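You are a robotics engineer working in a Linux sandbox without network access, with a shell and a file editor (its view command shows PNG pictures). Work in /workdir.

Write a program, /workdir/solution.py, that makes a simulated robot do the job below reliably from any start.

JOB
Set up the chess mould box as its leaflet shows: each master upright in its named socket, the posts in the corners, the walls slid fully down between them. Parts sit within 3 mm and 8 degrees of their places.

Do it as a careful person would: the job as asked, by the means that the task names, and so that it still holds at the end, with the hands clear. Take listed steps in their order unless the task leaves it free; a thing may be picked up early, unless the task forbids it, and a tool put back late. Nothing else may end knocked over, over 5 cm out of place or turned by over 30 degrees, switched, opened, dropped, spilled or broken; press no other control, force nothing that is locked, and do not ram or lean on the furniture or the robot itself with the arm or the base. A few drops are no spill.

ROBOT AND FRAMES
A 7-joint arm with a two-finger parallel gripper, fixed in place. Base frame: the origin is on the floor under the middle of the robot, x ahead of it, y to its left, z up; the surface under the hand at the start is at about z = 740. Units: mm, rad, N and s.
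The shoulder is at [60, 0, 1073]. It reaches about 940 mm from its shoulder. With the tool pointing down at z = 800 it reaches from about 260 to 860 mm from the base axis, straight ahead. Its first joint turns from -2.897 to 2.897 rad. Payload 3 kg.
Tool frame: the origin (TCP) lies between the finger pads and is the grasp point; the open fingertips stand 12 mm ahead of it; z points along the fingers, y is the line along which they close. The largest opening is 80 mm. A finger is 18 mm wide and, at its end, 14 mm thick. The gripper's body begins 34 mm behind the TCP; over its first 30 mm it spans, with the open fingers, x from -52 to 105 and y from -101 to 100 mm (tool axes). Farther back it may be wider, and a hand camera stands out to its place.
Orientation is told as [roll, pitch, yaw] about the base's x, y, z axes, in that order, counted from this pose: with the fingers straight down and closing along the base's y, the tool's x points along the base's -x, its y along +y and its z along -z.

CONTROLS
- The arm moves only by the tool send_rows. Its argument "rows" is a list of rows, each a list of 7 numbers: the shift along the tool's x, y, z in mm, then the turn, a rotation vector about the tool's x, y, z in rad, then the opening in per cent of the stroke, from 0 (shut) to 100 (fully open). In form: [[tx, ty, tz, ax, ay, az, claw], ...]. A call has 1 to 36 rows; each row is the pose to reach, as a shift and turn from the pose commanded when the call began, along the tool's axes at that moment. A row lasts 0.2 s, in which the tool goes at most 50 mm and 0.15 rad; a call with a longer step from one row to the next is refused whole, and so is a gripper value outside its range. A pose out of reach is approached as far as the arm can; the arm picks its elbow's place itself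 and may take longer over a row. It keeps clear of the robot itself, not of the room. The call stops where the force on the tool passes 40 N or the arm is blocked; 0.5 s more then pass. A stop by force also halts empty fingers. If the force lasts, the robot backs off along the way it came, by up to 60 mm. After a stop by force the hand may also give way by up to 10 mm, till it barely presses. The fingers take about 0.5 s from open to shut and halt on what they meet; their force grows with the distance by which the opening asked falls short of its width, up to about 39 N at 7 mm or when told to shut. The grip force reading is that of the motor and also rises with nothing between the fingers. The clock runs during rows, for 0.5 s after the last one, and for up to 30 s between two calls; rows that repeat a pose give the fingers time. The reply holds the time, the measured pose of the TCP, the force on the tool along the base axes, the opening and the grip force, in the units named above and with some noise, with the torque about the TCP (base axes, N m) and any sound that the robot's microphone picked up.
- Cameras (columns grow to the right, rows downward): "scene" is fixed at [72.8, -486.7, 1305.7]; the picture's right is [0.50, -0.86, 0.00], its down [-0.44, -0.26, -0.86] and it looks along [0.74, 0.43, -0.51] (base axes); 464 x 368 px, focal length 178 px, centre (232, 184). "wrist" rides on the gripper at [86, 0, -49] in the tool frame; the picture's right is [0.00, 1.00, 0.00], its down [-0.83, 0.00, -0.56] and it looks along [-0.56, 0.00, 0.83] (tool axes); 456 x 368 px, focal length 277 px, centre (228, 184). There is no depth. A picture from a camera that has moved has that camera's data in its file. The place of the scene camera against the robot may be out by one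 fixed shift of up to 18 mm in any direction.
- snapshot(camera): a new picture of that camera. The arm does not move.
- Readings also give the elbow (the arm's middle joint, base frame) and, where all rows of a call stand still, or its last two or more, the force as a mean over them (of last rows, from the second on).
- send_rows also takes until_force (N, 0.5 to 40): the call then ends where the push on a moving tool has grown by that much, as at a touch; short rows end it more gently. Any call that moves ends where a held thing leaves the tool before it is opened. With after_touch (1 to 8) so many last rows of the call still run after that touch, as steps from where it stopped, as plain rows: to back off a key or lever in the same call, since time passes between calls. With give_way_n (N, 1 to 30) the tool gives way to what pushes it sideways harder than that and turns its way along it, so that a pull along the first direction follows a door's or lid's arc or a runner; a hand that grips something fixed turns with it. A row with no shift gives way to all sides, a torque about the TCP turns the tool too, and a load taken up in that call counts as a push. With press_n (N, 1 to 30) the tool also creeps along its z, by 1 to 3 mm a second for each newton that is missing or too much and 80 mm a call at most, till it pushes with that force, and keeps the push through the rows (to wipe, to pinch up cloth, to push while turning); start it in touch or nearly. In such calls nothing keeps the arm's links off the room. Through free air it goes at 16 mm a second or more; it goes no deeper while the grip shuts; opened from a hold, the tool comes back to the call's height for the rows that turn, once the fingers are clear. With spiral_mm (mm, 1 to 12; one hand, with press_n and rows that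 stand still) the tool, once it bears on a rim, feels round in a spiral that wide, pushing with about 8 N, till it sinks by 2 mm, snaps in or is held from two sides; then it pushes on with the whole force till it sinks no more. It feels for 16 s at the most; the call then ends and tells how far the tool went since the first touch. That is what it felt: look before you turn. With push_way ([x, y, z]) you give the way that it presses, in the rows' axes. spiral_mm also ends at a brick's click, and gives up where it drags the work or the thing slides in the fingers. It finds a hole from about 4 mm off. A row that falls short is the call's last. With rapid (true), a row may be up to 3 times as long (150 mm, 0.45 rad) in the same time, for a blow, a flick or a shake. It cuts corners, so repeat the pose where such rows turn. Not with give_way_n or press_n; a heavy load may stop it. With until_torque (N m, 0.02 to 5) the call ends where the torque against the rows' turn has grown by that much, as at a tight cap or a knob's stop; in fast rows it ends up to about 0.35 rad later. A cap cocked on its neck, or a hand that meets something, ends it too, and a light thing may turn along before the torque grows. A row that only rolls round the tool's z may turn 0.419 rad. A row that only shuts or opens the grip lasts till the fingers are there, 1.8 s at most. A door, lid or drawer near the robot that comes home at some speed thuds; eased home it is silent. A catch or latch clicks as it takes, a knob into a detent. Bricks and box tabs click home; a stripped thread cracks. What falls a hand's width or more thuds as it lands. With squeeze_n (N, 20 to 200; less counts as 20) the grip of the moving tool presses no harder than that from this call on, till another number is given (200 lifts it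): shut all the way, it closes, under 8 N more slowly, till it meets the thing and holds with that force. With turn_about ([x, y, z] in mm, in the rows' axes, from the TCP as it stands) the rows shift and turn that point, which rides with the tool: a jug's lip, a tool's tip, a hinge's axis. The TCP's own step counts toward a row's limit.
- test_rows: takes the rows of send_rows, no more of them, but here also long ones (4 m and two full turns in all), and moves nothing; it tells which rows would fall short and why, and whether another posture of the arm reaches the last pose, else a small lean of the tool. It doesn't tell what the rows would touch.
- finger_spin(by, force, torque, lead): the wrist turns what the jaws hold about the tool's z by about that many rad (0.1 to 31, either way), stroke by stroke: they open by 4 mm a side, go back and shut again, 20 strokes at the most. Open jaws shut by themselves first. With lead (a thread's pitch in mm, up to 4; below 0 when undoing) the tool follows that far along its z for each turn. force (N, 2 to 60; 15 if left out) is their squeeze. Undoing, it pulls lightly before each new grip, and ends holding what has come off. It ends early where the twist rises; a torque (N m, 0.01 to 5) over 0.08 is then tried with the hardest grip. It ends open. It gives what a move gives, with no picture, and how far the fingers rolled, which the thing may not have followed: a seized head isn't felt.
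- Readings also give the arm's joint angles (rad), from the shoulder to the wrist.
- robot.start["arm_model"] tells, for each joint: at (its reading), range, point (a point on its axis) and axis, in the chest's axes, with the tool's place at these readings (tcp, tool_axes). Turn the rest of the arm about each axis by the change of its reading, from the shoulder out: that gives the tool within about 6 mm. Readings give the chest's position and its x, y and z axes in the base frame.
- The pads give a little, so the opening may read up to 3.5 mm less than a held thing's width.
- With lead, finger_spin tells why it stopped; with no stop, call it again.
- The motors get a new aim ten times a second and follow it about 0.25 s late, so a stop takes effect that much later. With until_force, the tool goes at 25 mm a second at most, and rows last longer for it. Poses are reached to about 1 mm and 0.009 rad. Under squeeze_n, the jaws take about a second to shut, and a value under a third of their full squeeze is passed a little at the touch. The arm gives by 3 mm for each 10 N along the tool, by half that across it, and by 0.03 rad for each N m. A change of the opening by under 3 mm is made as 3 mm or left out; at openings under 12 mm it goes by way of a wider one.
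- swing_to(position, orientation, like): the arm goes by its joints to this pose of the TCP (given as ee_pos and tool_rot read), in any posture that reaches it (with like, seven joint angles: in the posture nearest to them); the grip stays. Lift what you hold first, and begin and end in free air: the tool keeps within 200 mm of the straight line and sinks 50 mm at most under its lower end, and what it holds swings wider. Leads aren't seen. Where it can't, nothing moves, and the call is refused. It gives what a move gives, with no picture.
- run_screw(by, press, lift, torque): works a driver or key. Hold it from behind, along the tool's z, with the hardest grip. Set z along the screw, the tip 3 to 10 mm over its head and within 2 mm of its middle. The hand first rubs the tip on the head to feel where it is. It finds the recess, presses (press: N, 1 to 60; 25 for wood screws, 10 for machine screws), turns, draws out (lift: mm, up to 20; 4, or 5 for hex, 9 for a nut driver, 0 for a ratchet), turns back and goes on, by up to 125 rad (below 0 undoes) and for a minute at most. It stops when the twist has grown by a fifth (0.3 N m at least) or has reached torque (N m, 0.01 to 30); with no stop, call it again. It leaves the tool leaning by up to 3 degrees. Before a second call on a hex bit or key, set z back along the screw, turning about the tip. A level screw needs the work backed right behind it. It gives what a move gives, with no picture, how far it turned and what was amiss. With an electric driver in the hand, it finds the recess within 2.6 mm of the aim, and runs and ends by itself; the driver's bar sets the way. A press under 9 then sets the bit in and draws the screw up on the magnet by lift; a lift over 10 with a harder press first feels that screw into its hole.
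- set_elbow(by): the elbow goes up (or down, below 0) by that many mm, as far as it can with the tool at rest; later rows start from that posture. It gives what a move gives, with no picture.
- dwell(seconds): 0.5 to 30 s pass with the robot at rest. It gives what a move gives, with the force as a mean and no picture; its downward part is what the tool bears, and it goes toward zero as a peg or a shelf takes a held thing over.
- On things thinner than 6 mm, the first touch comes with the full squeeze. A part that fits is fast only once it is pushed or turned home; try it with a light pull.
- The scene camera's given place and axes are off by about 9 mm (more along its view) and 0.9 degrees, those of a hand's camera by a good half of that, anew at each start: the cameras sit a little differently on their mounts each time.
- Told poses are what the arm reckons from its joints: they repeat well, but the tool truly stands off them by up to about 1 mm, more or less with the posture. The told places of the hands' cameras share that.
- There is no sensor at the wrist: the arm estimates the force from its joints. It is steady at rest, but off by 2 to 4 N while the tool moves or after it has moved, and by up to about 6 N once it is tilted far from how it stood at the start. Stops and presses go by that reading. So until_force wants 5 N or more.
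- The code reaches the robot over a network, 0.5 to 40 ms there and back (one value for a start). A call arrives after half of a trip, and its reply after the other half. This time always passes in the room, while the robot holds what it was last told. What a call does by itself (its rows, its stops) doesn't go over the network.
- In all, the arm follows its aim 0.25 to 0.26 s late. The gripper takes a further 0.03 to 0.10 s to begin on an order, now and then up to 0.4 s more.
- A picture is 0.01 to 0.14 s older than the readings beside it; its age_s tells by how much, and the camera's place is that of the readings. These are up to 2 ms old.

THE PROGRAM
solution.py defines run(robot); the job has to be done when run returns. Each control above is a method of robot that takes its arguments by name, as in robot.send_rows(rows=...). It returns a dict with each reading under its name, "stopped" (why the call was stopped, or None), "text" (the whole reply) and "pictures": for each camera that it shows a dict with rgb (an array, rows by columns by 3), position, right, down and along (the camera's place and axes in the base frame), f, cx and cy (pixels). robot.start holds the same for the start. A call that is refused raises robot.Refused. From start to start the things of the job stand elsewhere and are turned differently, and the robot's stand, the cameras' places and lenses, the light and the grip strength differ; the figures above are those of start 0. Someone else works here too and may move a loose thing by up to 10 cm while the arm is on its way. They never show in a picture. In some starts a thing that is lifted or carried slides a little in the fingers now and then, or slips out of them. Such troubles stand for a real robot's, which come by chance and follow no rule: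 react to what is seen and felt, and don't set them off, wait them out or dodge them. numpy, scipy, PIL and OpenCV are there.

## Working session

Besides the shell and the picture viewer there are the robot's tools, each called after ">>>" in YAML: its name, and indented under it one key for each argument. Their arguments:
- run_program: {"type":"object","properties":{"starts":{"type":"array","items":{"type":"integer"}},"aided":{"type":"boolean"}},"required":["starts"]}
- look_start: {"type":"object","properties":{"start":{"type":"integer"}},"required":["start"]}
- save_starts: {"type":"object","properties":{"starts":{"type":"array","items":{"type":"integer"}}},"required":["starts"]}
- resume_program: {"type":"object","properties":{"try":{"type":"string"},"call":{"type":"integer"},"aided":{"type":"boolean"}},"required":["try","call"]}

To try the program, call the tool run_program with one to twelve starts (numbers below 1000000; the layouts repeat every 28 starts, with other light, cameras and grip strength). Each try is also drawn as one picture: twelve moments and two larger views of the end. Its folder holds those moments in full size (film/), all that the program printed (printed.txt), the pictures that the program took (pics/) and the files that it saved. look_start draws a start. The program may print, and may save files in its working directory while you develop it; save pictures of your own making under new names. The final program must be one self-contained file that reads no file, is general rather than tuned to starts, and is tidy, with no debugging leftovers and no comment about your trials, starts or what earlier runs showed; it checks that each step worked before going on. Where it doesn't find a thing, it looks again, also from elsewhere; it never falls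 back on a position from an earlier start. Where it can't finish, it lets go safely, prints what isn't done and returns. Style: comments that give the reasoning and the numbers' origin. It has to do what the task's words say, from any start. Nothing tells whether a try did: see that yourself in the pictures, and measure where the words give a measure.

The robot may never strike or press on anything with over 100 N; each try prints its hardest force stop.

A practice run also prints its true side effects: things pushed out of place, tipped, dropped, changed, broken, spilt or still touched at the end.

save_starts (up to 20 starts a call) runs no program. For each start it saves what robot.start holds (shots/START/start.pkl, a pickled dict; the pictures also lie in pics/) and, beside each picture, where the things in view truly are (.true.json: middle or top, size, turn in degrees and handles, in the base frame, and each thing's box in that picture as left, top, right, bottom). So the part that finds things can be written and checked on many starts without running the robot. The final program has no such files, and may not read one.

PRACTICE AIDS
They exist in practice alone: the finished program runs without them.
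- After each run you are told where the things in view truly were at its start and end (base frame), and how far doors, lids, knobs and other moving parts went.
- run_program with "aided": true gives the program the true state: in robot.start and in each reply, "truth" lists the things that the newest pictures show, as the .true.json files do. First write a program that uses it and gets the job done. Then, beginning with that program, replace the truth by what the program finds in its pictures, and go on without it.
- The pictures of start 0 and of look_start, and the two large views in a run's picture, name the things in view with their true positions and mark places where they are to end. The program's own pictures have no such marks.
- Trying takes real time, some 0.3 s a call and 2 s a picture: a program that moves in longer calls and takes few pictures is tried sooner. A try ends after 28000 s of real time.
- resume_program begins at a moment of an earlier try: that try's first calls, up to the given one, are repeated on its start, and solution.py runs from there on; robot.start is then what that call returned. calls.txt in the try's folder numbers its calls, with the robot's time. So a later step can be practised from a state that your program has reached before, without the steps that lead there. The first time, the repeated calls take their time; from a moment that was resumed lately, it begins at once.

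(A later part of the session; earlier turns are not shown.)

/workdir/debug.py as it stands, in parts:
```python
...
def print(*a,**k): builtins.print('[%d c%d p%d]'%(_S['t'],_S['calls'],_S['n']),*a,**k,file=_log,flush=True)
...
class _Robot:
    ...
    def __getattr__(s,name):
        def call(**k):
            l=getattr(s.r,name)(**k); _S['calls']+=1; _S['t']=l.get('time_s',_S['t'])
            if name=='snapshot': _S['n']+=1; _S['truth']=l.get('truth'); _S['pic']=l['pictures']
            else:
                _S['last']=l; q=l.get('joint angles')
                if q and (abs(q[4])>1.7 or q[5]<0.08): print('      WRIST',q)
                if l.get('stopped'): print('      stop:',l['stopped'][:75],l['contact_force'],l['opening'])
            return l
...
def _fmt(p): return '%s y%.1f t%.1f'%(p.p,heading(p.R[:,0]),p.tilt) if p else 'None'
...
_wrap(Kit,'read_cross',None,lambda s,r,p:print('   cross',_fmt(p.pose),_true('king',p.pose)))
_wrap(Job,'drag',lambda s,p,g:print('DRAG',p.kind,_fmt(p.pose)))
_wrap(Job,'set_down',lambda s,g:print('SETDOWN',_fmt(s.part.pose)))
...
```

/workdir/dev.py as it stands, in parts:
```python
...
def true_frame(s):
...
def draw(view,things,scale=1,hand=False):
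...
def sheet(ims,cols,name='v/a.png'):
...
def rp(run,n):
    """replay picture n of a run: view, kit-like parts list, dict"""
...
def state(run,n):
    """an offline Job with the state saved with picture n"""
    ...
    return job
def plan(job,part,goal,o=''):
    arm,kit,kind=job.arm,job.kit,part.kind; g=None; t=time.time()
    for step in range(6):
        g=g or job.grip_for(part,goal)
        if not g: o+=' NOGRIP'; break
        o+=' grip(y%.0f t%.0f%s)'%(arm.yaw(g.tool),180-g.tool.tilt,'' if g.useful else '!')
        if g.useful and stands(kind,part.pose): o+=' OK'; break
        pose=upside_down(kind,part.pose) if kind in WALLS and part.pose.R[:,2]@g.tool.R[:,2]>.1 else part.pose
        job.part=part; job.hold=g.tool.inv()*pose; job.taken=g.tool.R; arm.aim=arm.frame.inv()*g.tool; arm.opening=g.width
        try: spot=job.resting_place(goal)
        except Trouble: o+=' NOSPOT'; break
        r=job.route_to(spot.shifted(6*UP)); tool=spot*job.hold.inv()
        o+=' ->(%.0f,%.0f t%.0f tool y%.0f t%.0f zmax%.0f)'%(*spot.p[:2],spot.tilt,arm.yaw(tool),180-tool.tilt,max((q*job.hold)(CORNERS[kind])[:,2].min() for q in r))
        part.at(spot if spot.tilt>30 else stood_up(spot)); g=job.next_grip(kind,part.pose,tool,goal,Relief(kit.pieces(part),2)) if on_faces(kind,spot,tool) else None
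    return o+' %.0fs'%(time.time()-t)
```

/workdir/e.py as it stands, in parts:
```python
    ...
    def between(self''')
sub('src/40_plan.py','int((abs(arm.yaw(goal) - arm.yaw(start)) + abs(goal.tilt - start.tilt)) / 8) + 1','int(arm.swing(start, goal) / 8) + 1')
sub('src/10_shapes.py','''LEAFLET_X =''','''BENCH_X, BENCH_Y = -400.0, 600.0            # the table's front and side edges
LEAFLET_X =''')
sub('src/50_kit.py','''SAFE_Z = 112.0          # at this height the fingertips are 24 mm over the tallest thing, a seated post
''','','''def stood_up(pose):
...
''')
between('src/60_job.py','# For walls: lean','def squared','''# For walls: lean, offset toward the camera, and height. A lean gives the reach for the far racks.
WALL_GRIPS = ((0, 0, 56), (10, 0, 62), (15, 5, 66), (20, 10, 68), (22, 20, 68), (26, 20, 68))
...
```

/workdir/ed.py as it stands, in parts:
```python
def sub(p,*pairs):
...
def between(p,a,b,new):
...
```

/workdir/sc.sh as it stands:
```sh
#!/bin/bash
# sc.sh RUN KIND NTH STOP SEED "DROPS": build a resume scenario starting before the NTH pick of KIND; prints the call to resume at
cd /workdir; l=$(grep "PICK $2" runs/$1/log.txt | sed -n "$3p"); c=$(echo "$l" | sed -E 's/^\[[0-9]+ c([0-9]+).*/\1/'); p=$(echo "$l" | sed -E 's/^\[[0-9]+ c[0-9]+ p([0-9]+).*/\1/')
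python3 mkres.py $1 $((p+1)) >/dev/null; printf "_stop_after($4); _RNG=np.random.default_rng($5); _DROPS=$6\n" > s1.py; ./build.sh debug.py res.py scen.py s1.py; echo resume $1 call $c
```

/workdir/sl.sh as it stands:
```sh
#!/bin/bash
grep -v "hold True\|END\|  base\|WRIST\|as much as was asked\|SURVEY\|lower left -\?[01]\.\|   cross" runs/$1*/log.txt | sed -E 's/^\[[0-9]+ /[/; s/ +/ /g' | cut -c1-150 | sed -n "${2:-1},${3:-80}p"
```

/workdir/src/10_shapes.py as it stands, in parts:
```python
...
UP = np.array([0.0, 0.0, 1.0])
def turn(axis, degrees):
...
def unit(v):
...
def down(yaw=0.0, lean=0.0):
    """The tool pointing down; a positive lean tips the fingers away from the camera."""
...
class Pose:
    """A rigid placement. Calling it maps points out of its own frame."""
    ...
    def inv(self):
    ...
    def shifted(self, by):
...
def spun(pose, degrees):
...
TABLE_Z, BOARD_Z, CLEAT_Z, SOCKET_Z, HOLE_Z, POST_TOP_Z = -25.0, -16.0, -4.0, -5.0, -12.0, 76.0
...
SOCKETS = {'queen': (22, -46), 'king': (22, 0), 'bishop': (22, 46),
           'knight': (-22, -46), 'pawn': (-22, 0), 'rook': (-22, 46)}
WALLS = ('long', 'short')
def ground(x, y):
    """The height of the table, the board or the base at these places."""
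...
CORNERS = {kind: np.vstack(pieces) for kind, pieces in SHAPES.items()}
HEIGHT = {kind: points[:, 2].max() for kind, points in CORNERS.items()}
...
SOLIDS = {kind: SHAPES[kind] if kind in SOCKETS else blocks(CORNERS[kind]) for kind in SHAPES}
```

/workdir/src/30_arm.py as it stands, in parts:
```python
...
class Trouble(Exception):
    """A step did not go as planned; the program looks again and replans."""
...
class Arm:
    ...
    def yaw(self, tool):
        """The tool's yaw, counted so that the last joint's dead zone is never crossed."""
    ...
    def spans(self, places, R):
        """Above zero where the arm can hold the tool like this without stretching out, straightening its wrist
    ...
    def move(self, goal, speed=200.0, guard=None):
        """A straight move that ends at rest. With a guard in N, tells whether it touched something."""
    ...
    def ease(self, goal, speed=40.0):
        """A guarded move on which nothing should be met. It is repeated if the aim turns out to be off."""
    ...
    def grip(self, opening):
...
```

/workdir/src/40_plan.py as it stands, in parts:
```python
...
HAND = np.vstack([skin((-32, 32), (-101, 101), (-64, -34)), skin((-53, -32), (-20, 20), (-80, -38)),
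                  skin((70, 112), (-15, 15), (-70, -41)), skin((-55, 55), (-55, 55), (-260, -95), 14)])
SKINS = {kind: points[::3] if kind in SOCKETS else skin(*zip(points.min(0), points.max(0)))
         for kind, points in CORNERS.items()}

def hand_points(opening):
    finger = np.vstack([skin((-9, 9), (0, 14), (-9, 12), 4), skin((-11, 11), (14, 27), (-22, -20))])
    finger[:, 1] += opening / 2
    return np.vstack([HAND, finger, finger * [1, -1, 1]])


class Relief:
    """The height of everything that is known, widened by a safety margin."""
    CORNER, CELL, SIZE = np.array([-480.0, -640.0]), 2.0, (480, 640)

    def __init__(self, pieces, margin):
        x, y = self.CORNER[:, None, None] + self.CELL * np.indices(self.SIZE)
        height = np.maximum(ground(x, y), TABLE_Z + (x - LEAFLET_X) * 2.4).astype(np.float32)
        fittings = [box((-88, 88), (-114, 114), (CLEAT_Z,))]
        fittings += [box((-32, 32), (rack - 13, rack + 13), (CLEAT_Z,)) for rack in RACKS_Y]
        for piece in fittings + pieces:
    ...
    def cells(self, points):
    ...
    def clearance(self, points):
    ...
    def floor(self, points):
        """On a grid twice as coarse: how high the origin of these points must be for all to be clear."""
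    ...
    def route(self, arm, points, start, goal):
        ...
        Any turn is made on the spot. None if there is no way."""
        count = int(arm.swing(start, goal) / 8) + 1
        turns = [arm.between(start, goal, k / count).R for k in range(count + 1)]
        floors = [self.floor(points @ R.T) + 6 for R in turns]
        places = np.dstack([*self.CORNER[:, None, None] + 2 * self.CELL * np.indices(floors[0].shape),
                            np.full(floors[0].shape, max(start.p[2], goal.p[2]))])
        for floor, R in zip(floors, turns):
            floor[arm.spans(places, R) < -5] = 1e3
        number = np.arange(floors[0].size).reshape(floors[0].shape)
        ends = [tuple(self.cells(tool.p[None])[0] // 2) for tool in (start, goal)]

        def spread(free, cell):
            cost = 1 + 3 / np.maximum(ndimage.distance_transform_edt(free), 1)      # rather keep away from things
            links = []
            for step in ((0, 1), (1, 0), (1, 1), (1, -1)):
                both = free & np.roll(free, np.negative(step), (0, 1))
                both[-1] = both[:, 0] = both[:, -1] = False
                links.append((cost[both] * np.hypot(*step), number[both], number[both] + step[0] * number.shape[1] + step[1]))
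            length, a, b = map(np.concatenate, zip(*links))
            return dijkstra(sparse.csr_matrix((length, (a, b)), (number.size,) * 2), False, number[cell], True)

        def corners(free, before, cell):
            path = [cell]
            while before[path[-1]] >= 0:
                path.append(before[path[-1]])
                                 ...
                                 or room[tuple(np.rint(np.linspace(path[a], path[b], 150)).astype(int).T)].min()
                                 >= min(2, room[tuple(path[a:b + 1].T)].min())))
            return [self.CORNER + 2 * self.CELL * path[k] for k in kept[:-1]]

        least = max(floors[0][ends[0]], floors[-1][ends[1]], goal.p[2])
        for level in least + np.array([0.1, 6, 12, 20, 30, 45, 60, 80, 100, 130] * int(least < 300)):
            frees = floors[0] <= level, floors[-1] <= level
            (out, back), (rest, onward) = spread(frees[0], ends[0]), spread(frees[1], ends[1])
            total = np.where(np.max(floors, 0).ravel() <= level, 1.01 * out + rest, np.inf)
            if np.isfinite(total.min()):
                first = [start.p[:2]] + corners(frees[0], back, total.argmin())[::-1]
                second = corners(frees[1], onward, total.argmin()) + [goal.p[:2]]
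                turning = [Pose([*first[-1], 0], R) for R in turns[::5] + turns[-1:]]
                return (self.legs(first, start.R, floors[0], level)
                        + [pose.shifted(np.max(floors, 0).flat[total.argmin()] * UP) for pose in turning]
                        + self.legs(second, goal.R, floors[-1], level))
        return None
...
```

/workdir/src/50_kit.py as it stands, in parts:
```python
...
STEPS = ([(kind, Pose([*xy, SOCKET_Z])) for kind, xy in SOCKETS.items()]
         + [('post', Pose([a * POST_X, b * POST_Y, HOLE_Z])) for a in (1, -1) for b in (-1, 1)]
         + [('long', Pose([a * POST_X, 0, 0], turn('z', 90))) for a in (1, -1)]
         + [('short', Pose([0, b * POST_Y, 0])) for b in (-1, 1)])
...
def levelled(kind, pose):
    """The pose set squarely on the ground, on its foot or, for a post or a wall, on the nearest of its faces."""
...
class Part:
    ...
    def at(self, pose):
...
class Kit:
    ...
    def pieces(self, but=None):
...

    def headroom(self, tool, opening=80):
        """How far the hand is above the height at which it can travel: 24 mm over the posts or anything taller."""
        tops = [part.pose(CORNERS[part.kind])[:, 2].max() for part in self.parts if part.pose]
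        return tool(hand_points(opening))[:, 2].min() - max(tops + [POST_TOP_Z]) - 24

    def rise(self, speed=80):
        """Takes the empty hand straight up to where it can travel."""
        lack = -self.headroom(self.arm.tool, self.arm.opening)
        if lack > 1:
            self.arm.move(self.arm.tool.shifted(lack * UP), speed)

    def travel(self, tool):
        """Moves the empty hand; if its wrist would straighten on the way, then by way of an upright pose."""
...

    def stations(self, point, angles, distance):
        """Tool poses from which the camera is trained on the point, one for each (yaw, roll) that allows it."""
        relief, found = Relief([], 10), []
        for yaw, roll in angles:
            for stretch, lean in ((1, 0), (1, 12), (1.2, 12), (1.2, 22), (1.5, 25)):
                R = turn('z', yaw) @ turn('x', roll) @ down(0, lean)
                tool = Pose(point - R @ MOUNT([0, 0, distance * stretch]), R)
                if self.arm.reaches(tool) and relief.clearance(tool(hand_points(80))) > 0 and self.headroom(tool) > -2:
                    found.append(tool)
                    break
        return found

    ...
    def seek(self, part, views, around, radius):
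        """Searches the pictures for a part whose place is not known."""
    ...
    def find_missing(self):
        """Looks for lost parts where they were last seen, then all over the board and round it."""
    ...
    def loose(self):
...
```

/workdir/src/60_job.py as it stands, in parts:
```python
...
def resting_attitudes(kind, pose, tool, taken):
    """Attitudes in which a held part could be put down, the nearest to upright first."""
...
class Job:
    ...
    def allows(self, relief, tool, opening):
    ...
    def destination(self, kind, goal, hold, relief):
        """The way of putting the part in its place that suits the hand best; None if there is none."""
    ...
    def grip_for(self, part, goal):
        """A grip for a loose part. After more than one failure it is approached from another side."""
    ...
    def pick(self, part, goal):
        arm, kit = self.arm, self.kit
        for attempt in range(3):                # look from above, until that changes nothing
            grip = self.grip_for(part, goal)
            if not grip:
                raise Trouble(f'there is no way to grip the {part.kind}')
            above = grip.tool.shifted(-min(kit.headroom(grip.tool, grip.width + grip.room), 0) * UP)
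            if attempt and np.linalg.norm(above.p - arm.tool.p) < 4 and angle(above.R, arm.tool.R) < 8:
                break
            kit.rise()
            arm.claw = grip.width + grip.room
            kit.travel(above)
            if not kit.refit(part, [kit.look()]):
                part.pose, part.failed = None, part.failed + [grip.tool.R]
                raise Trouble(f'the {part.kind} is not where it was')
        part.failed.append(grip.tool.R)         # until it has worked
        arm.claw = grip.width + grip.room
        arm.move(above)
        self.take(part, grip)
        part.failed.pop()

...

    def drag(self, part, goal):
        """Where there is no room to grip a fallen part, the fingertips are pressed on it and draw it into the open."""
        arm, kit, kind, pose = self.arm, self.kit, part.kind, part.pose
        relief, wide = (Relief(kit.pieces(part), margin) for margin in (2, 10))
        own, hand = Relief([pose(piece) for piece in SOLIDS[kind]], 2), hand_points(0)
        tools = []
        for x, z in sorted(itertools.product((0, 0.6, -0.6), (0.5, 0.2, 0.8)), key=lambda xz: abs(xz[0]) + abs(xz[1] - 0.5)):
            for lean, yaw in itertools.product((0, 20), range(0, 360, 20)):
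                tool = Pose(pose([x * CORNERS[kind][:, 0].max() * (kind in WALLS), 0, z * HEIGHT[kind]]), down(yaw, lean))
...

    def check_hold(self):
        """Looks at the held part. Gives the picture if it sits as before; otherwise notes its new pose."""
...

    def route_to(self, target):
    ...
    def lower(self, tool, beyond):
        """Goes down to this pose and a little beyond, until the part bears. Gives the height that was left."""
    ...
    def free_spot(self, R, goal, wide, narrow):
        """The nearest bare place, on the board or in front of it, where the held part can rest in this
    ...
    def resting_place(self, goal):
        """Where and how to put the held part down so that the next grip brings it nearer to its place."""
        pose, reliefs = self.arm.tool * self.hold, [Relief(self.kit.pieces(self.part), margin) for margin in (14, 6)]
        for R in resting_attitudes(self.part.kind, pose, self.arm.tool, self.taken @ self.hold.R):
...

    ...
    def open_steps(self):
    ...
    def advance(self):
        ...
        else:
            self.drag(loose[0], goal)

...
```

>>> resume_program:
  try: "018_start14"
  call: 321
  aided: true

```text
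start 14: the program ran to its end; ended at 763 s after 139 calls; force stops 1, the hardest at 75 N; side effects: none; picture: runs/021_start14/film.png
truly, at the start (base frame, mm): blue bishop master middle [660.0, 90.0, 775.0], turned -90.0 degrees; white king master middle [662.0, 142.0, 782.0], turned 71.0 degrees; red queen master middle [651.0, 12.0, 779.0], turned -64.0 degrees; green rook master middle [585.0, 90.0, 771.0], turned -90.0 degrees; grey pawn master middle [585.0, 25.0, 768.0], turned -90.0 degrees; yellow knight master middle [585.0, 155.0, 774.0], turned -90.0 degrees; slotted corner post middle [745.0, 15.0, 793.0], turned -90.0 degrees; slotted corner post middle [745.0, 70.0, 793.0], turned -90.0 degrees; slotted corner post middle [745.0, 125.0, 793.0], turned -90.0 degrees; slotted corner post middle [745.0, 180.0, 793.0], turned -90.0 degrees; long mould wall middle [660.0, -460.0, 788.0], turned 0.0 degrees; long mould wall middle [660.0, -405.0, 788.0], turned 0.0 degrees; short mould wall middle [660.0, -350.0, 788.0], turned 0.0 degrees; short mould wall middle [660.0, -295.0, 788.0], turned 0.0 degrees
truly, at the end (base frame, mm): blue bishop master middle [682.0, -89.0, 786.0], turned -125.0 degrees; white king master middle [682.0, -135.0, 793.0], turned 92.0 degrees; red queen master middle [682.0, -181.0, 790.0], turned -59.0 degrees; green rook master middle [638.0, -89.0, 782.0], turned -91.0 degrees; grey pawn master middle [638.0, -135.0, 779.0], turned -92.0 degrees; yellow knight master middle [639.0, -181.0, 785.0], turned -90.0 degrees; slotted corner post middle [715.0, -217.0, 797.0], turned 0.0 degrees; slotted corner post middle [715.0, -53.0, 797.0], turned 180.0 degrees; slotted corner post middle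 [603.0, -217.0, 797.0], turned -180.0 degrees; slotted corner post middle [603.0, -53.0, 797.0], turned -90.0 degrees; long mould wall middle [773.0, -296.0, 751.0], turned -101.0 degrees; long mould wall middle [485.0, -375.0, 742.0], turned -92.0 degrees; short mould wall middle [658.0, -350.0, 788.0], turned 0.0 degrees; short mould wall middle [660.0, -295.0, 788.0], turned 0.0 degrees; mould base middle [659.0, -135.0, 757.0], turned -90.0 degrees; chess mould parts board middle [685.0, -135.0, 750.0], turned -90.0 degrees
```

```bash
cd /workdir && ./sl.sh 021
```

```text
[c0 p0] PICK long [ 0.8 -270.8 -16. ] y-0.0 t0.8
[c7 p3] gripped 4.8 yaw -0 tilt 0 q0.86 d[-1.5 -0.1 -0. ] (true-est [ 1.8 0.4 -0. ] y0 t0)
[c19 p3] SCENARIO drop long 0.15 [-145.2 -241.9 -18.8] y-90.0 t9.0
[c22 p3] harness; looking again
[c32 p7] seek long [-135.5 -242.3 -22.5] y-92.0 t90.0 (true-est [ 0.3 0.9 -0.6] y0 t90)
[c32 p7] PICK long [ 0.8 -325.3 -16. ] y0.0 t0.3
[c39 p10] gripped 4.8 yaw -0 tilt 0 q0.85 d[-1.5 -0.1 0. ] (true-est [ 1.6 0.3 -0. ] y0 t0)
[c53 p10] SCENARIO drop long 0.6 [ 108. -165.2 -8. ] y-90.0 t9.0
[c56 p10] harness; looking again
[c66 p14] seek long [ 136.2 -171.5 -13.9] y-99.2 t76.4 (true-est [-0.2 0.9 -0.2] y0 t77)
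[c66 p14] DRAG long [ 136.2 -171.5 -13.9] y-99.2 t76.4
[c69 p14] lower left -4.5
[c70 p14] stop: stopped in row 15: the force on the tool passed its limit at 75 N (the read [-1.7, 0.2, 0.8] 0.0
[c75 p16] seek long [ 74.7 -154.4 -13.5] y79.2 t90.0 (true-est [ 0.6 1.4 -0.4] y179 t90)
[c75 p16] DRAG long [ 74.7 -154.4 -13.5] y79.2 t90.0
[c75 p16] there is no way to grip the long; looking again
[c83 p20] DRAG long [ 74.9 -154.1 -13.5] y79.4 t90.0
[c83 p20] there is no way to grip the long; looking again
[c91 p24] seek short None 
[c97 p27] seek short [ 0.4 -160.3 -16. ] y-179.8 t0.2 (true-est [0.2 0.5 0. ] y179 t0)
[c97 p27] DRAG long [ 74.4 -155. -13.5] y78.9 t90.0
[c97 p27] there is no way to grip the long; looking again
[c105 p31] seek short None 
[c111 p34] seek short [ 0.4 -160.3 -16. ] y-180.0 t0.1 (true-est [0.2 0.6 0. ] y-179 t0)
[c111 p34] DRAG long [ 74.6 -155.2 -13.5] y78.8 t90.0
[c111 p34] there is no way to grip the long; looking again
[c119 p38] seek short None 
[c125 p41] seek short [ 0.6 -160.1 -16. ] y-179.9 t0.1 (true-est [-0. 0.5 0. ] y-179 t0)
[c125 p41] DRAG long [ 74.8 -155.1 -13.5] y78.8 t90.0
[c125 p41] there is no way to grip the long; looking again
[c133 p45] seek short None 
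[c139 p48] seek short [ 0.5 -160.2 -16. ] y-179.8 t0.1 (true-est [0.1 0.5 0. ] y179 t0)
[c139 p48] DRAG long [ 74.6 -155.1 -13.5] y79.1 t90.0
[c139 p48] there is no way to grip the long; looking again
[c139 p48] giving up: practice limit
[c139 p48] not done: long, long, short, short
[c139 p48] real 223 s, cpu 25 s
```

```bash
cd /workdir && sed -n '/c66 p14/,/c75 p16/p' runs/021_start14/log.txt | cut -c1-190; cat runs/021_start14/printed.txt | head; python3 - <<'EOF'
from dev import *
ims=[]
for n in (12,13,14,15,16,17):
    v,parts,d=rp('021_start14',n); ims.append(draw(v,[(k,p) for k,p in parts if p and k in WALLS],1))
sheet(ims,3)
job=state('021_start14',14); kind,goal=job.open_steps()[0]
part=[p for p in job.kit.parts if p.kind=='long' and not p.pose][0]
vs=[rp('021_start14',n)[0] for n in (12,13,14)]; job.kit.seek(part,vs,[100,-160],170); print(part.pose.p,part.pose.R)
job.kit.rise=lambda *a:None
def tr(t): print('tool',t.p,job.arm.yaw(t),180-t.tilt); job.arm.aim=job.arm.frame.inv()*t
job.kit.travel=tr; job.arm.ease=tr; job.lower=lambda *a:None; job.arm.send=lambda poses,**k:print(poses[-1].p-poses[0].p); job.kit.find_missing=lambda:None
job.drag(part,goal)
EOF
```

```text
[613 c66 p14]    seek long [ 136.2 -171.5  -13.9] y-99.2 t76.4  (true-est [-0.2  0.9 -0.2] y0 t77)
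[613 c66 p14] DRAG long [ 136.2 -171.5  -13.9] y-99.2 t76.4
[625 c69 p14]       stop: stopped in row 6: the force on the tool changed by as much as was asked; th [0.0, -0.3, 0.7] 0.0
[625 c69 p14]    lower left -4.5
[629 c70 p14]       stop: stopped in row 15: the force on the tool passed its limit at 75 N (the read [-1.7, 0.2, 0.8] 0.0
[629 c70 p14] SURVEY [ 175. -161.  -14.]
[636 c75 p16]    seek long [  74.7 -154.4  -13.5] y79.2 t90.0  (true-est [ 0.6  1.4 -0.4] y179 t90)
[ 136.18 -171.5   -13.77] [[ 0.16 -0.23 -0.96]
 [ 0.99  0.03  0.16]
 [-0.01 -0.97  0.23]]
tool [ 128.61 -123.73  114.35] 0.0 20.0
tool [ 128.61 -123.73   16.96] 0.0 20.0
[38.64 10.35  0.  ]
```

View /workdir/v/a.png

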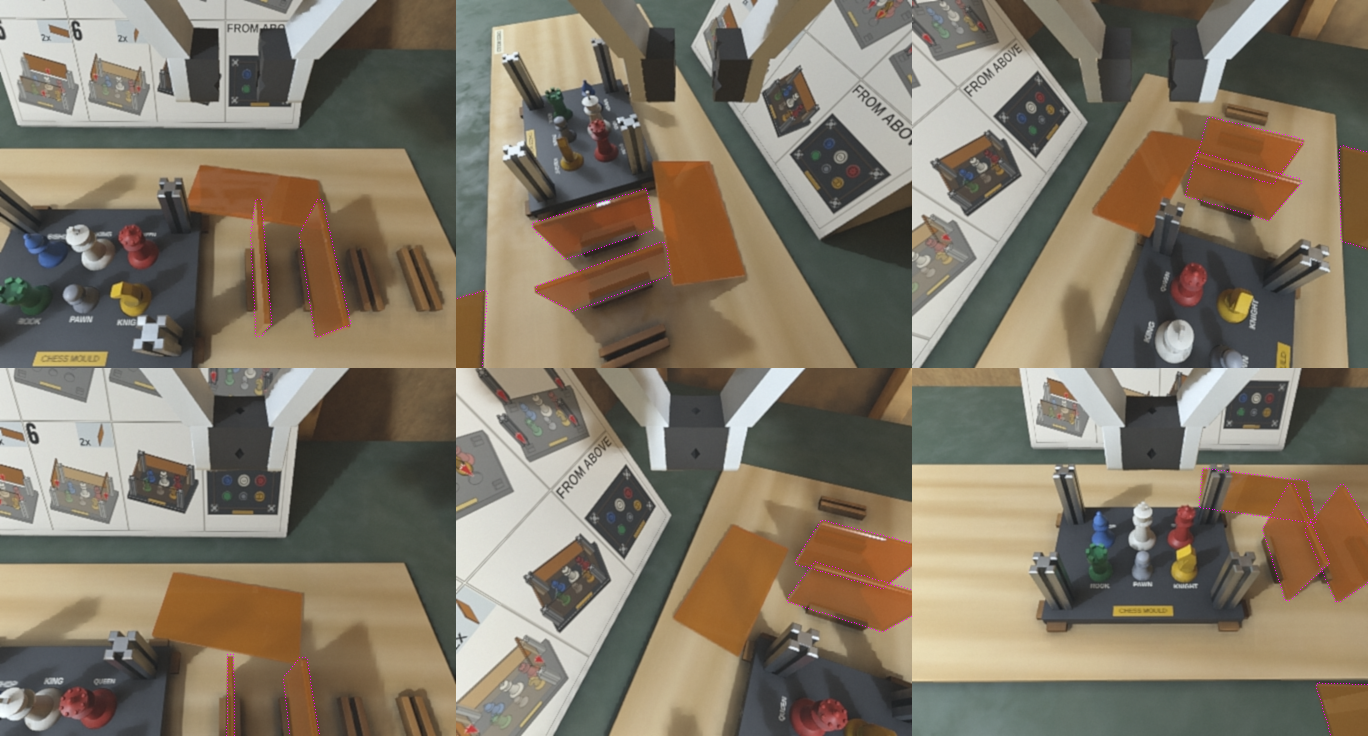

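```bash
cd /workdir && python3 - <<'EOF'
from ed import *
sub('src/40_plan.py','''class Relief:
''','''def spread(cost, sources):
    """On a grid: each cell's least cost from the nearest source cell, and the cell before it on that way."""
    number, links = np.arange(cost.size).reshape(cost.shape), []
    for step in ((0, 1), (1, 0), (1, 1), (1, -1)):
        both = np.isfinite(cost + np.roll(cost, np.negative(step), (0, 1)))
        both[-1] = both[:, 0] = both[:, -1] = False
        links.append((cost[both] * np.hypot(*step), number[both], number[both] + step[0] * cost.shape[1] + step[1]))
    length, a, b = map(np.concatenate, zip(*links))
    graph = sparse.csr_matrix((length, (a, b)), (cost.size,) * 2)
    return dijkstra(graph, False, number[sources], True, min_only=True)[:2]


def corners(free, before, cell):
    """The way back from a cell to the source, pulled straight; the source itself is left out."""
    path = [cell]
    while before[path[-1]] >= 0:
        path.append(before[path[-1]])
    path, kept = np.array(np.unravel_index(path, free.shape)).T, [0]
    room = ndimage.distance_transform_edt(free)

    def shortcut(a, b):
        line = np.rint(np.linspace(path[a], path[b], 150)).astype(int)
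        return b == a + 1 or room[tuple(line.T)].min() >= min(2, room[tuple(path[a:b + 1].T)].min())

    while kept[-1] < len(path) - 1:
        kept.append(next(b for b in range(len(path) - 1, kept[-1], -1) if shortcut(kept[-1], b)))
    return [Relief.CORNER + 2 * Relief.CELL * path[k] for k in kept[:-1]]


class Relief:
''')
between('src/40_plan.py','        number = np.arange(floors[0].size)','            total = np.where','''        ends = [tuple(self.cells(tool.p[None])[0] // 2) for tool in (start, goal)]
        least = max(floors[0][ends[0]], floors[-1][ends[1]], goal.p[2])
        for level in least + np.array([0.1, 6, 12, 20, 30, 45, 60, 80, 100, 130] * int(least < 300)):
            frees = floors[0] <= level, floors[-1] <= level
            costs = [np.where(free, 1 + 3 / ndimage.distance_transform_edt(free).clip(1), np.inf)    # keeps off things
                     for free in frees]
            (out, back), (rest, onward) = map(spread, costs, ends)
''')
between('src/60_job.py','    def drag','    def check_hold','''    def strokes(self, part, relief):
        """Shifts by which a fallen part can slide nearer to open ground without climbing anything, the best first."""
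        body = part.pose(SKINS[part.kind])
        flat = (body - part.pose.p) * [1, 1, 0]
        open_ground = Relief(self.kit.pieces(part), 70 if part.kind in WALLS else 100).floor(flat) < BOARD_Z + 1
        cost = np.where(relief.floor(flat) < BOARD_Z + 1, 1.0, 20.0)
        distance = 2 * relief.CELL * spread(cost, open_ground)[0].reshape(cost.shape)

        def left(shift):
            return distance[tuple(relief.cells((part.pose.p + shift)[None])[0] // 2)]

        body = body[[relief.clearance(point[None]) > -3 for point in body]]     # with the rest it bears on things
        shifts = []
        for direction in (turn('z', yaw)[:, 0] for yaw in range(0, 360, 15)):
            shifts += itertools.takewhile(lambda shift: relief.clearance(body + shift) > -4,
                                          np.outer(np.arange(10, 170, 10), direction))
        shifts = [shift for shift in shifts if left(shift) < left(0) - 15 or not left(shift) and shift[0] < -40]
        return sorted(shifts, key=lambda shift: left(shift) + 0.2 * np.linalg.norm(shift))

    def touches(self, part, relief):
        """Poses in which the shut fingers rest on a fallen part, those near its middle first."""
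        kind, pose = part.kind, part.pose
        own = Relief([pose(piece) for piece in SOLIDS[kind]], 2)
        half = CORNERS[kind][:, 0].max() * (kind in WALLS)
        for x, z, lean, yaw in itertools.product((0, 0.75, -0.75), (0.5, 0.15, 0.85), (0, 20, -25), range(0, 360, 15)):
            tool = Pose(pose([x * half, 0, z * HEIGHT[kind]]), down(yaw, lean))
            tool = tool.shifted(-own.clearance(tool(finger_points(0))) * UP)
            if own.clearance(tool(HAND)) > 3 and self.allows(relief, tool, 0):
                yield tool

    def drag(self, part):
        """Where there is no room to grip a fallen part, the fingertips are put on it and draw it into the open."""
        arm, kit, relief = self.arm, self.kit, Relief(self.kit.pieces(part), 2)
        for shift, tool in itertools.product(self.strokes(part, relief), self.touches(part, relief)):
            if all(self.allows(relief, tool.shifted(share * shift), 0) for share in np.linspace(1, 0, 17)):
                break
        else:
            raise Trouble(f'there is no way to grip the {part.kind}')
        kit.hover(tool, 0)
        arm.ease(tool.shifted(5 * UP))
        steps = int(np.linalg.norm(shift) / 30) + 1
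        for _ in range(steps):                  # the part may sink on the way, so it is felt for again and again
            self.lower(arm.tool, min(25, relief.clearance(arm.tool(HAND)) - 3))
            # 2 mm deeper, the arm's give makes a push of about 6 N.
            if arm.move(arm.tool.shifted(-2 * UP), guard=20) or arm.move(arm.tool.shifted(shift / steps), guard=12):
                break
        part.at(part.pose.shifted((arm.tool.p - tool.p) * [1, 1, 0]))
        kit.rise()
        part.pose = None
        kit.find_missing()

''')
sub('src/60_job.py','self.drag(loose[0], goal)','self.drag(loose[0])','''            above = grip.tool.shifted(-min(kit.headroom(grip.tool, grip.width + grip.room), 0) * UP)
''','''            above = kit.above(grip.tool)
''','''            kit.rise()
            arm.claw = grip.width + grip.room
            kit.travel(above)
''','''            kit.hover(grip.tool, grip.width + grip.room)
''')
sub('src/40_plan.py','''def hand_points(opening):
''','''def finger_points(opening):
''','''    return np.vstack([HAND, finger, finger * [1, -1, 1]])
''','''    return np.vstack([finger, finger * [1, -1, 1]])


def hand_points(opening):
    return np.vstack([HAND, finger_points(opening)])
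''')
sub('src/50_kit.py','def headroom(self, tool, opening=80):','def headroom(self, tool):','tool(hand_points(opening))[:, 2].min() - max(tops','tool(hand_points(80))[:, 2].min() - max(tops',
'''    def rise(self, speed=80):
        """Takes the empty hand straight up to where it can travel."""
        lack = -self.headroom(self.arm.tool, self.arm.opening)
        if lack > 1:
            self.arm.move(self.arm.tool.shifted(lack * UP), speed)
''','''    def above(self, tool):
        return tool.shifted(max(-self.headroom(tool), 0) * UP)

    def rise(self, speed=80):
        """Takes the empty hand straight up to where it can travel."""
        if self.headroom(self.arm.tool) < -1:
            self.arm.move(self.above(self.arm.tool), speed)
''','''    def stations(''','''    def hover(self, tool, opening):
        """Brings the empty hand over this pose, setting its opening on the way."""
        self.rise()
        self.arm.claw = opening
        self.travel(self.above(tool))

    def stations(''')
sub('debug.py',"lambda s,p,g:print('DRAG',p.kind,_fmt(p.pose))","lambda s,p:print('DRAG',p.kind,_fmt(p.pose))","l['stopped'][:75],","l['stopped'][:(400 if 'limit' in l['stopped'] else 75)],")
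sub('dev.py',"        if not g: o+=' NOGRIP'; break\n","""        if not g:
            rel=Relief(kit.pieces(part),2)
            for shift,tool in itertools.product(job.strokes(part,rel),job.touches(part,rel)):
                if all(job.allows(rel,tool.shifted(s*shift),0) for s in np.linspace(1,0,17)): break
            else: o+=' NODRAG'; break
            o+=' drag(%.0f,%.0f y%.0f t%.0f)'%(*shift[:2],arm.yaw(tool),180-tool.tilt); p=part.pose.shifted(shift); p=levelled(kind,p) if kind not in SOCKETS else p
            part.at(p.shifted(-Relief(kit.pieces(part),0).clearance(p(SKINS[kind]))*UP)); continue
""","for step in range(6):","for step in range(9):")
EOF
cat > t4.py <<'EOF'
from dev import *
# offline: plan the recovery of fallen parts
class R: start=dict(ee_pos=[400,0,1000],tool_rot=[0,0,0],opening=80)
rng=np.random.default_rng(int(sys.argv[1]))
for trial in range(int(sys.argv[2])):
    s=int(rng.choice([0,1,4,13,21,22,2,3])); kind=sys.argv[3+trial%(len(sys.argv)-3)]
    B,things=true_frame(s); job=Job(R); arm=job.arm; arm.frame=B.inv(); kit=job.kit
    for k,p in things: next(q for q in kit.parts if q.kind==k and not q.pose).at(p if k in WALLS else spun(p,90))
    skip=rng.integers(sum(k==kind for k,_ in STEPS))
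    for k,goal in STEPS:
        part=min([q for q in kit.loose() if q.kind==k],key=lambda q:np.linalg.norm(q.pose.p))
        if k==kind:
            if not skip: break
            skip-=1
        part.at(goal)
    g=job.grip_for(part,goal); job.part=part; job.hold=g.tool.inv()*part.pose; arm.aim=B*g.tool; arm.opening=g.width
    t=job.destination(kind,goal,job.hold,Relief(kit.pieces(part),2)); end=t.shifted(36*unit(t.p*[1,1,0])+3*UP) if kind in WALLS else Pose([*t.p[:2],6],t.R)
    route=job.route_to(end); job.part=None
    part.pose=None; rel=Relief(kit.pieces(),1)
    for _ in range(3000):
        k=rng.integers(len(route)-1); q=arm.between(route[k],route[k+1],rng.uniform())*job.hold
        Rr=turn('z',rng.normal()*12)@q.R@turn('z',rng.choice([0,180]) if kind in WALLS else rng.uniform(0,360)*(kind!='post'))@turn('x',90 if kind in WALLS+('post',) else 99)
        if kind=='post': Rr=turn('z',rng.uniform(0,360))@Rr
        x,y=q.p[:2]+rng.normal(size=2)*8+Rr[:2,2]*8
        p=Pose([x,y,ground(x,y)-(SKINS[kind]@Rr.T)[:,2].min()],Rr); P=p(SKINS[kind])
        if rel.clearance(P)>-.1 and ground(*p([0,0,HEIGHT[kind]/2])[:2])==ground(x,y): break
    else: continue
    part.at(p); print(plan(job,part,goal,'%d %s (%.0f,%.0f,%.0f):'%(s,kind,*p([0,0,HEIGHT[kind]/2]))),flush=True)
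EOF
(timeout 560 python3 t4.py 1 12 long long short | sed -E 's/ tool y[-0-9]+ t[0-9]+ zmax[-0-9]+//g' > /tmp/a.txt &  timeout 560 python3 t4.py 2 16 queen post king pawn knight post bishop rook | sed -E 's/ tool y[-0-9]+ t[0-9]+ zmax[-0-9]+//g' > /tmp/b.txt; wait); cat /tmp/a.txt /tmp/b.txt
```

```text
13 long (-98,-334,-13): grip(y-47 t15) ->(-72,-304 t90) grip(y103 t48) ->(-192,-256 t0) grip(y63 t0) OK 13s
0 long (59,177,-13): drag(-18,68 y30 t0) grip(y188 t15) ->(-36,248 t90) grip(y-22 t64) ->(-60,260 t0) grip(y78 t0) OK 19s
13 short (-97,-200,-13): grip(y-1 t15) ->(-180,-124 t90) grip(y-11 t48) ->(-204,-124 t0) grip(y9 t0) OK 11s
1 long (-107,185,-13): grip(y11 t0) ->(-156,152 t90) grip(y141 t64) ->(-192,152 t0) grip(y121 t0) OK 9s
2 long (49,182,-13): grip(y193 t0) ->(-144,128 t90) grip(y-17 t64) ->(-180,128 t0) grip(y63 t0) OK 18s
0 long (-126,-287,-13): grip(y-100 t15) ->(-144,-280 t90) grip(y-10 t48) ->(-216,-280 t0) grip(y30 t0) OK 9s
3 long (-126,-291,-13): grip(y-97 t15) ->(-156,-292 t90) grip(y93 t48) ->(-168,-256 t0) grip(y73 t0) OK 11s
4 short (-197,-130,-22): grip(y-17 t0) ->(-108,-364 t90) grip(y93 t48) ->(-192,-340 t0) grip(y33 t0) OK 13s
1 long (-127,-330,-13): grip(y-57 t15) ->(-144,-304 t90) grip(y-7 t48) ->(-216,-304 t0) grip(y33 t0) OK 10s
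21 long (-185,-38,-22): grip(y88 t15) ->(-144,-40 t90) grip(y-2 t64) ->(-216,-40 t0) grip(y38 t0) OK 9s
2 queen (-8,19,13): grip(y-30 t0!) ->(-168,8 t21) grip(y0 t0) OK 8s
1 post (-41,174,-6): grip(y-6 t0) ->(-12,164 t0) grip(y4 t0) OK 6s
0 king (27,16,13): grip(y109 t24!) ->(-156,44 t99) grip(y69 t24) ->(-168,44 t0) grip(y0 t0) OK 18s
3 pawn (-11,58,9): grip(y89 t24!) ->(-156,32 t99) grip(y34 t24) ->(-108,-136 t0) grip(y0 t0) OK 28s
0 knight (-37,53,11): grip(y185 t0!) ->(-84,284 t99) grip(y205 t24) ->(-84,284 t99) grip(y205 t24) ->(-84,284 t99) grip(y205 t24) ->(-84,284 t99) grip(y205 t24) ->(-84,284 t99) grip(y205 t24) ->(-84,284 t99) grip(y205 t24) ->(-84,284 t99) grip(y205 t24) ->(-84,284 t99) grip(y205 t24) ->(-84,284 t99) 342s
4 post (140,116,-6): grip(y-16 t24!) ->(-72,188 t90) grip(y-116 t0) ->(-72,188 t0) grip(y44 t0) OK 9s
2 bishop (-31,21,10): grip(y25 t24) ->(-108,-136 t0) grip(y0 t0) OK 8s
21 rook (6,81,13): drag(-41,155 y0 t0) grip(y-23 t0!) ->(-72,248 t99) grip(y137 t24) ->(-72,344 t0) grip(y0 t0) OK 16s
21 queen (35,89,13): grip(y180 t0!) ->(-192,-136 t99) grip(y100 t24) ->(-192,-136 t0) grip(y0 t0) OK 15s
4 post (103,216,-6): grip(y-4 t0!) ->(48,224 t90) grip(y116 t0) ->(48,188 t0) grip(y26 t0) OK 6s
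4 king (20,334,-3): grip(y90 t24!) ->(-84,332 t99) grip(y190 t24) ->(-84,344 t0) grip(y0 t0) OK 16s
4 pawn (-40,84,9): grip(y-86 t0!) ->(-36,356 t21) grip(y0 t0) OK 9s
```

```bash
cd /workdir && cat > /tmp/k.py <<'EOF'
import sys; sys.path.insert(0,'/workdir')
from dev import *
class R: start=dict(ee_pos=[400,0,1000],tool_rot=[0,0,0],opening=80)
B,things=true_frame(0); job=Job(R); arm=job.arm; arm.frame=B.inv(); kit=job.kit
for k,p in things: next(q for q in kit.parts if q.kind==k and not q.pose).at(p if k in WALLS else spun(p,90))
for q,(k,g) in list(zip(kit.parts,STEPS))[:3]: q.at(g)
part=kit.parts[3]; goal=STEPS[3][1]
for roll in (0,45,90):
  Rr=turn('z',25)@turn('y',99)@turn('z',roll); part.at(Pose([-84,284,-16-(SKINS['knight']@Rr.T)[:,2].min()],Rr))
  g=job.grip_for(part,goal); print(arm.yaw(g.tool),arm.spans(g.tool.p,g.tool.R),g.useful)
  job.part=part; job.hold=g.tool.inv()*part.pose; job.taken=g.tool.R; arm.aim=B*g.tool; arm.opening=g.width
  reliefs=[Relief(kit.pieces(part),m) for m in (14,6)]
  for R_ in resting_attitudes('knight',part.pose,arm.tool,job.taken@job.hold.R):
    spots=list(filter(None,(job.free_spot(turn('z',yaw)@R_,goal,*reliefs) for yaw in range(0,360,40))))
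    print([(s.p[:2].tolist(),round(arm.yaw(s*job.hold.inv())),bool(job.route_to(s.shifted(6*UP)))) for s in spots])
EOF
python3 /tmp/k.py
```

```text
205.0 11.778858787475542 True
[]
[]
[]
[([-84.0, 284.0], 205, True), ([36.0, 332.0], -35, False), ([-156.0, -268.0], 5, False), ([-156.0, 8.0], 45, True), ([-96.0, 344.0], 85, True), ([-84.0, 344.0], 125, True)]
205.0 11.778858787475542 True
[]
[]
[]
[([-84.0, 284.0], 205, True), ([36.0, 332.0], -35, False), ([-156.0, -268.0], 5, False), ([-156.0, 8.0], 45, True), ([-96.0, 344.0], 85, True), ([-84.0, 344.0], 125, True)]
205.0 11.778858787475542 True
[]
[]
[]
[([-84.0, 284.0], 205, True), ([36.0, 332.0], -35, False), ([-156.0, -268.0], 5, False), ([-156.0, 8.0], 45, True), ([-96.0, 344.0], 85, True), ([-84.0, 344.0], 125, True)]
```

```bash
cd /workdir && sed -i 's/for margin in (14, 6)\]/for margin in (14, 2)]/' src/60_job.py && sed -i 's/(14,6)/(14,2)/' /tmp/k.py && python3 /tmp/k.py | cut -c1-150 | head -4; ./sc.sh 018_start14 long 1 14 1 "{'long':[.15,.6,1],'short':[.3,45]}"
```

```text
205.0 11.778858787475542 True
[([-108.0, -136.0], -155, False), ([-84.0, 344.0], 85, True), ([-108.0, 344.0], 125, True)]
[([-288.0, 8.0], -155, False), ([-180.0, 236.0], -115, True), ([-168.0, 308.0], -75, True), ([-192.0, 332.0], -35, True), ([-252.0, 32.0], 5, True), (
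[([-288.0, -28.0], -155, False), ([-168.0, 212.0], -115, True), ([-96.0, 332.0], -75, True), ([-96.0, 332.0], -35, True), ([-168.0, -76.0], 5, True), 
resume 018_start14 call 321
```

>>> resume_program:
  try: "018_start14"
  call: 321
  aided: true

```text
start 14: the program ran to its end; ended at 10597 s after 5774 calls; force stops 2, the hardest at 40 N; side effects: none; picture: runs/022_start14/film.png
truly, at the start (base frame, mm): blue bishop master middle [660.0, 90.0, 775.0], turned -90.0 degrees; white king master middle [662.0, 142.0, 782.0], turned 71.0 degrees; red queen master middle [651.0, 12.0, 779.0], turned -64.0 degrees; green rook master middle [585.0, 90.0, 771.0], turned -90.0 degrees; grey pawn master middle [585.0, 25.0, 768.0], turned -90.0 degrees; yellow knight master middle [585.0, 155.0, 774.0], turned -90.0 degrees; slotted corner post middle [745.0, 15.0, 793.0], turned -90.0 degrees; slotted corner post middle [745.0, 70.0, 793.0], turned -90.0 degrees; slotted corner post middle [745.0, 125.0, 793.0], turned -90.0 degrees; slotted corner post middle [745.0, 180.0, 793.0], turned -90.0 degrees; long mould wall middle [660.0, -460.0, 788.0], turned 0.0 degrees; long mould wall middle [660.0, -405.0, 788.0], turned 0.0 degrees; short mould wall middle [660.0, -350.0, 788.0], turned 0.0 degrees; short mould wall middle [660.0, -295.0, 788.0], turned 0.0 degrees
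truly, at the end (base frame, mm): blue bishop master middle [686.0, -83.0, 786.0], turned -125.0 degrees; white king master middle [686.0, -129.0, 793.0], turned 92.0 degrees; red queen master middle [557.0, -261.0, 761.0], turned 25.0 degrees; green rook master middle [642.0, -83.0, 782.0], turned -91.0 degrees; grey pawn master middle [642.0, -129.0, 779.0], turned -91.0 degrees; yellow knight master middle [643.0, -175.0, 785.0], turned -90.0 degrees; slotted corner post middle [720.0, -210.0, 797.0], turned 0.0 degrees; slotted corner post middle [608.0, -211.0, 797.0], turned -180.0 degrees; slotted corner post middle [607.0, -47.0, 797.0], turned -90.0 degrees; long mould wall middle [721.0, -568.0, 748.0], turned -99.0 degrees; long mould wall middle [767.0, -134.0, 762.0], turned 99.0 degrees; short mould wall middle [662.0, -341.0, 788.0], turned 0.0 degrees; short mould wall middle [664.0, -286.0, 788.0], turned 0.0 degrees; mould base middle [663.0, -128.0, 757.0], turned -90.0 degrees; chess mould parts board middle [688.0, -129.0, 750.0], turned -90.0 degrees
```

```bash
cd /workdir && ./sl.sh 022 8
```

```text
[c53 p10] SCENARIO drop long 0.6 [ 108.1 -165.3 -8. ] y-90.0 t9.1
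[c56 p10] harness; looking again
[c66 p14] seek long [ 134.9 -172.1 -13.7] y81.7 t75.9 (true-est [ 0.1 1.1 -0.7] y-179 t77)
[c66 p14] DRAG long [ 134.9 -172.1 -13.7] y81.7 t75.9
[c69 p14] lower left -7.9
[c72 p14] lower left -4.6
[c79 p16] seek long [ 142.9 -186. -13.5] y-98.9 t90.0 (true-est [ 0.3 1.6 -0.4] y0 t90)
[c79 p16] DRAG long [ 142.9 -186. -13.5] y-98.9 t90.0
[c82 p16] lower left -5.7
[c96 p18] seek long [ 131.2 -243.2 -13.5] y-99.5 t90.0 (true-est [ 0.1 1.4 -0.5] y0 t90)
[c96 p18] DRAG long [ 131.2 -243.2 -13.5] y-99.5 t90.0
[c102 p18] lower left -5.6
[c117 p20] seek long [ 55.6 -297.9 -13.5] y80.6 t90.0 (true-est [ 0.9 0.9 -0.5] y-179 t90)
[c117 p20] DRAG long [ 55.6 -297.9 -13.5] y80.6 t90.0
[c121 p20] lower left -5.7
[c142 p22] seek long [ 99.3 -441.8 -19.4] y-96.9 t87.7 (true-est [0.7 0.7 0.7] y0 t90)
[c142 p22] DRAG long [-214.4 -239.9 -22.5] y87.7 t90.0
[c145 p22] lower left -5.5
[c158 p25] seek long [-181.4 -229.2 -22.5] y-89.4 t90.0 (true-est [ 0.2 0.5 -0.6] y0 t90)
[c158 p25] PICK long [-181.4 -229.2 -22.5] y-89.4 t90.0
[c168 p27] something was in the way; looking again
[c177 p31] DRAG long [-179.8 -229.2 -23.5] y-89.4 t88.6
[c180 p31] lower left -6.0
[c193 p34] seek long [-228.2 -224.2 -22.5] y-97.7 t90.0 (true-est [ 0.5 0.8 -0.6] y0 t90)
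[c193 p34] PICK long [-228.2 -224.2 -22.5] y-97.7 t90.0
[c205 p38] gripped 77.0 yaw 82 tilt 15 q0.98 d[ 0.3 -0.1 0.1] (true-est [ 0.1 -1.3 0.2] y0 t90)
[c205 p38] SETDOWN [-225.7 -222. -23.5] y-97.7 t89.7
[c205 p38] spot [-216. -220. 51.5] y44.2 t90.0 tool yaw 82 tilt 75
[c225 p46] seek long [-231. -306.3 -22.5] y-97.9 t90.0 (true-est [ 0.5 0.7 -0.6] y0 t90)
[c225 p46] PICK long [-231. -306.3 -22.5] y-97.9 t90.0
[c237 p50] gripped 77.0 yaw -98 tilt 15 q0.98 d[-0.2 0.1 0.1] (true-est [ 0.9 2.5 -0.1] y0 t90)
[c237 p50] SETDOWN [-234.4 -307.1 -23. ] y-97.9 t90.0
[c237 p50] spot [-228. -304. 51.5] y76.9 t90.0 tool yaw -118 tilt 75
[c258 p57] seek long [-257.5 -192.8 -22.5] y62.1 t90.0 (true-est [ 0.8 1. -0.6] y-179 t90)
[c258 p57] PICK long [-257.5 -192.8 -22.5] y62.1 t90.0
[c270 p61] gripped 77.0 yaw 62 tilt 15 q0.96 d[ 0.2 -0.2 0.2] (true-est [-0.8 -1. 0.1] y-179 t90)
[c270 p61] SETDOWN [-253.9 -191.7 -23. ] y62.0 t90.3
[c270 p61] spot [-252. -184. 51.5] y81.0 t90.0 tool yaw 62 tilt 75
[c290 p69] PICK long [-252.3 -185.1 52.1] y79.7 t90.1
[c296 p71] gripped 4.8 yaw -28 tilt 64 q0.71 d[0. 0.3 0. ] (true-est [-0.2 -0.1 -1.1] y-17 t90)
[c296 p71] SETDOWN [-252.5 -183.7 52.1] y79.6 t90.1
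[c296 p71] spot [-228. -184. -25.] y32.1 t0.4 tool yaw 32 tilt 26
[c298 p72] the long has moved in the fingers
[c298 p72] hold False q0.95 d[-1.1 0.5 1.2] at [-251. -185. 73.] (true-est [-1.5 1.3 -0.2] y-85 t90)
[c298 p72] SETDOWN [-251.2 -185.1 72.6] y-26.9 t87.7
[c298 p72] spot [-228. -184. -25.] y32.0 t0.7 tool yaw 32 tilt 24
[c345 p80] SCENARIO drop long 1 [92. 0.1 1.9] y-90.0 t9.1
[c348 p80] harness; looking again
[c358 p84] seek long [ 94. -4.3 -15.6] y-90.3 t21.4 (true-est [0.4 0.9 0.4] y-179 t159)
[c358 p84] DRAG long [ 94. -4.3 -15.6] y-90.3 t21.4
[c361 p84] lower left -23.2
[c367 p84] lower left -24.2
[c370 p84] lower left -6.4
[c373 p84] lower left 4.3
[c382 p87] seek queen [ 25.4 -39.3 -4.2] y174.8 t0.1 (true-est [ 0.9 -0.3 -0.7] y-143 t0)
[c382 p87] seek pawn None 
[c382 p87] seek long [ 95.6 2.3 -16.5] y90.4 t21.3 (true-est [0.8 0.7 1.2] y0 t158)
[c388 p90] seek pawn [-18.3 6.3 -3.1] y-22.0 t0.7 (true-est [-0.3 -0. -2.5] y20 t0)
[c388 p90] seek post [-52.9 -76.5 -11.2] y-0.4 t0.4 (true-est [ 0.3 0.5 -0.8] y-89 t0)
[c388 p90] seek short [ 2.9 -154.1 -15.9] y-180.0 t3.8 (true-est [0.7 1. 0. ] y-179 t4)
[c388 p90] PICK queen [ 25.6 -39.7 -4.2] y176.1 t0.1
[c394 p92] gripped 18.9 yaw -30 tilt 0 q0.65 d[-1.6 0.8 0. ] (true-est [ 2.5 -1. -0.7] y-153 t0)
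[c399 p94] the base is not where it was; putting the queen down
[c400 p95] SETDOWN [ 21.6 -46.4 5.2] y-150.0 t0.6
[c400 p95] spot [132. -40. -16.] y-150.0 t0.6 tool yaw -4 tilt 1
[c425 p104] PICK queen [133.9 -41.1 -16. ] y-149.2 t0.6
[c430 p106] the queen is not between the fingers; looking again
[c448 p115] calibrated True [ 663.3 -129.5 765.2] y0.0 t0.1 [3.9 3.8 1.4]
[c454 p118] seek queen [130.7 -48.1 -16. ] y-59.2 t0.0 (true-est [-0. 1.5 -0.3] y115 t0)
[c454 p118] seek post [ 222.4 -132.7 7.3] y-0.6 t89.5 (true-est [-167.9 96.2 24. ] y90 t3)
[c454 p118] seek short [ -0.7 -164.6 -16.1] y-0.1 t7.4 (true-est [0.3 3.1 0.1] y0 t4)
[c454 p118] PICK queen [130.7 -48.1 -16. ] y-59.2 t0.0
[c460 p120] gripped 19.2 yaw -0 tilt 0 q0.66 d[-1.2 -0. 0. ] (true-est [ 0.3 1.4 -0.3] y109 t0)
```

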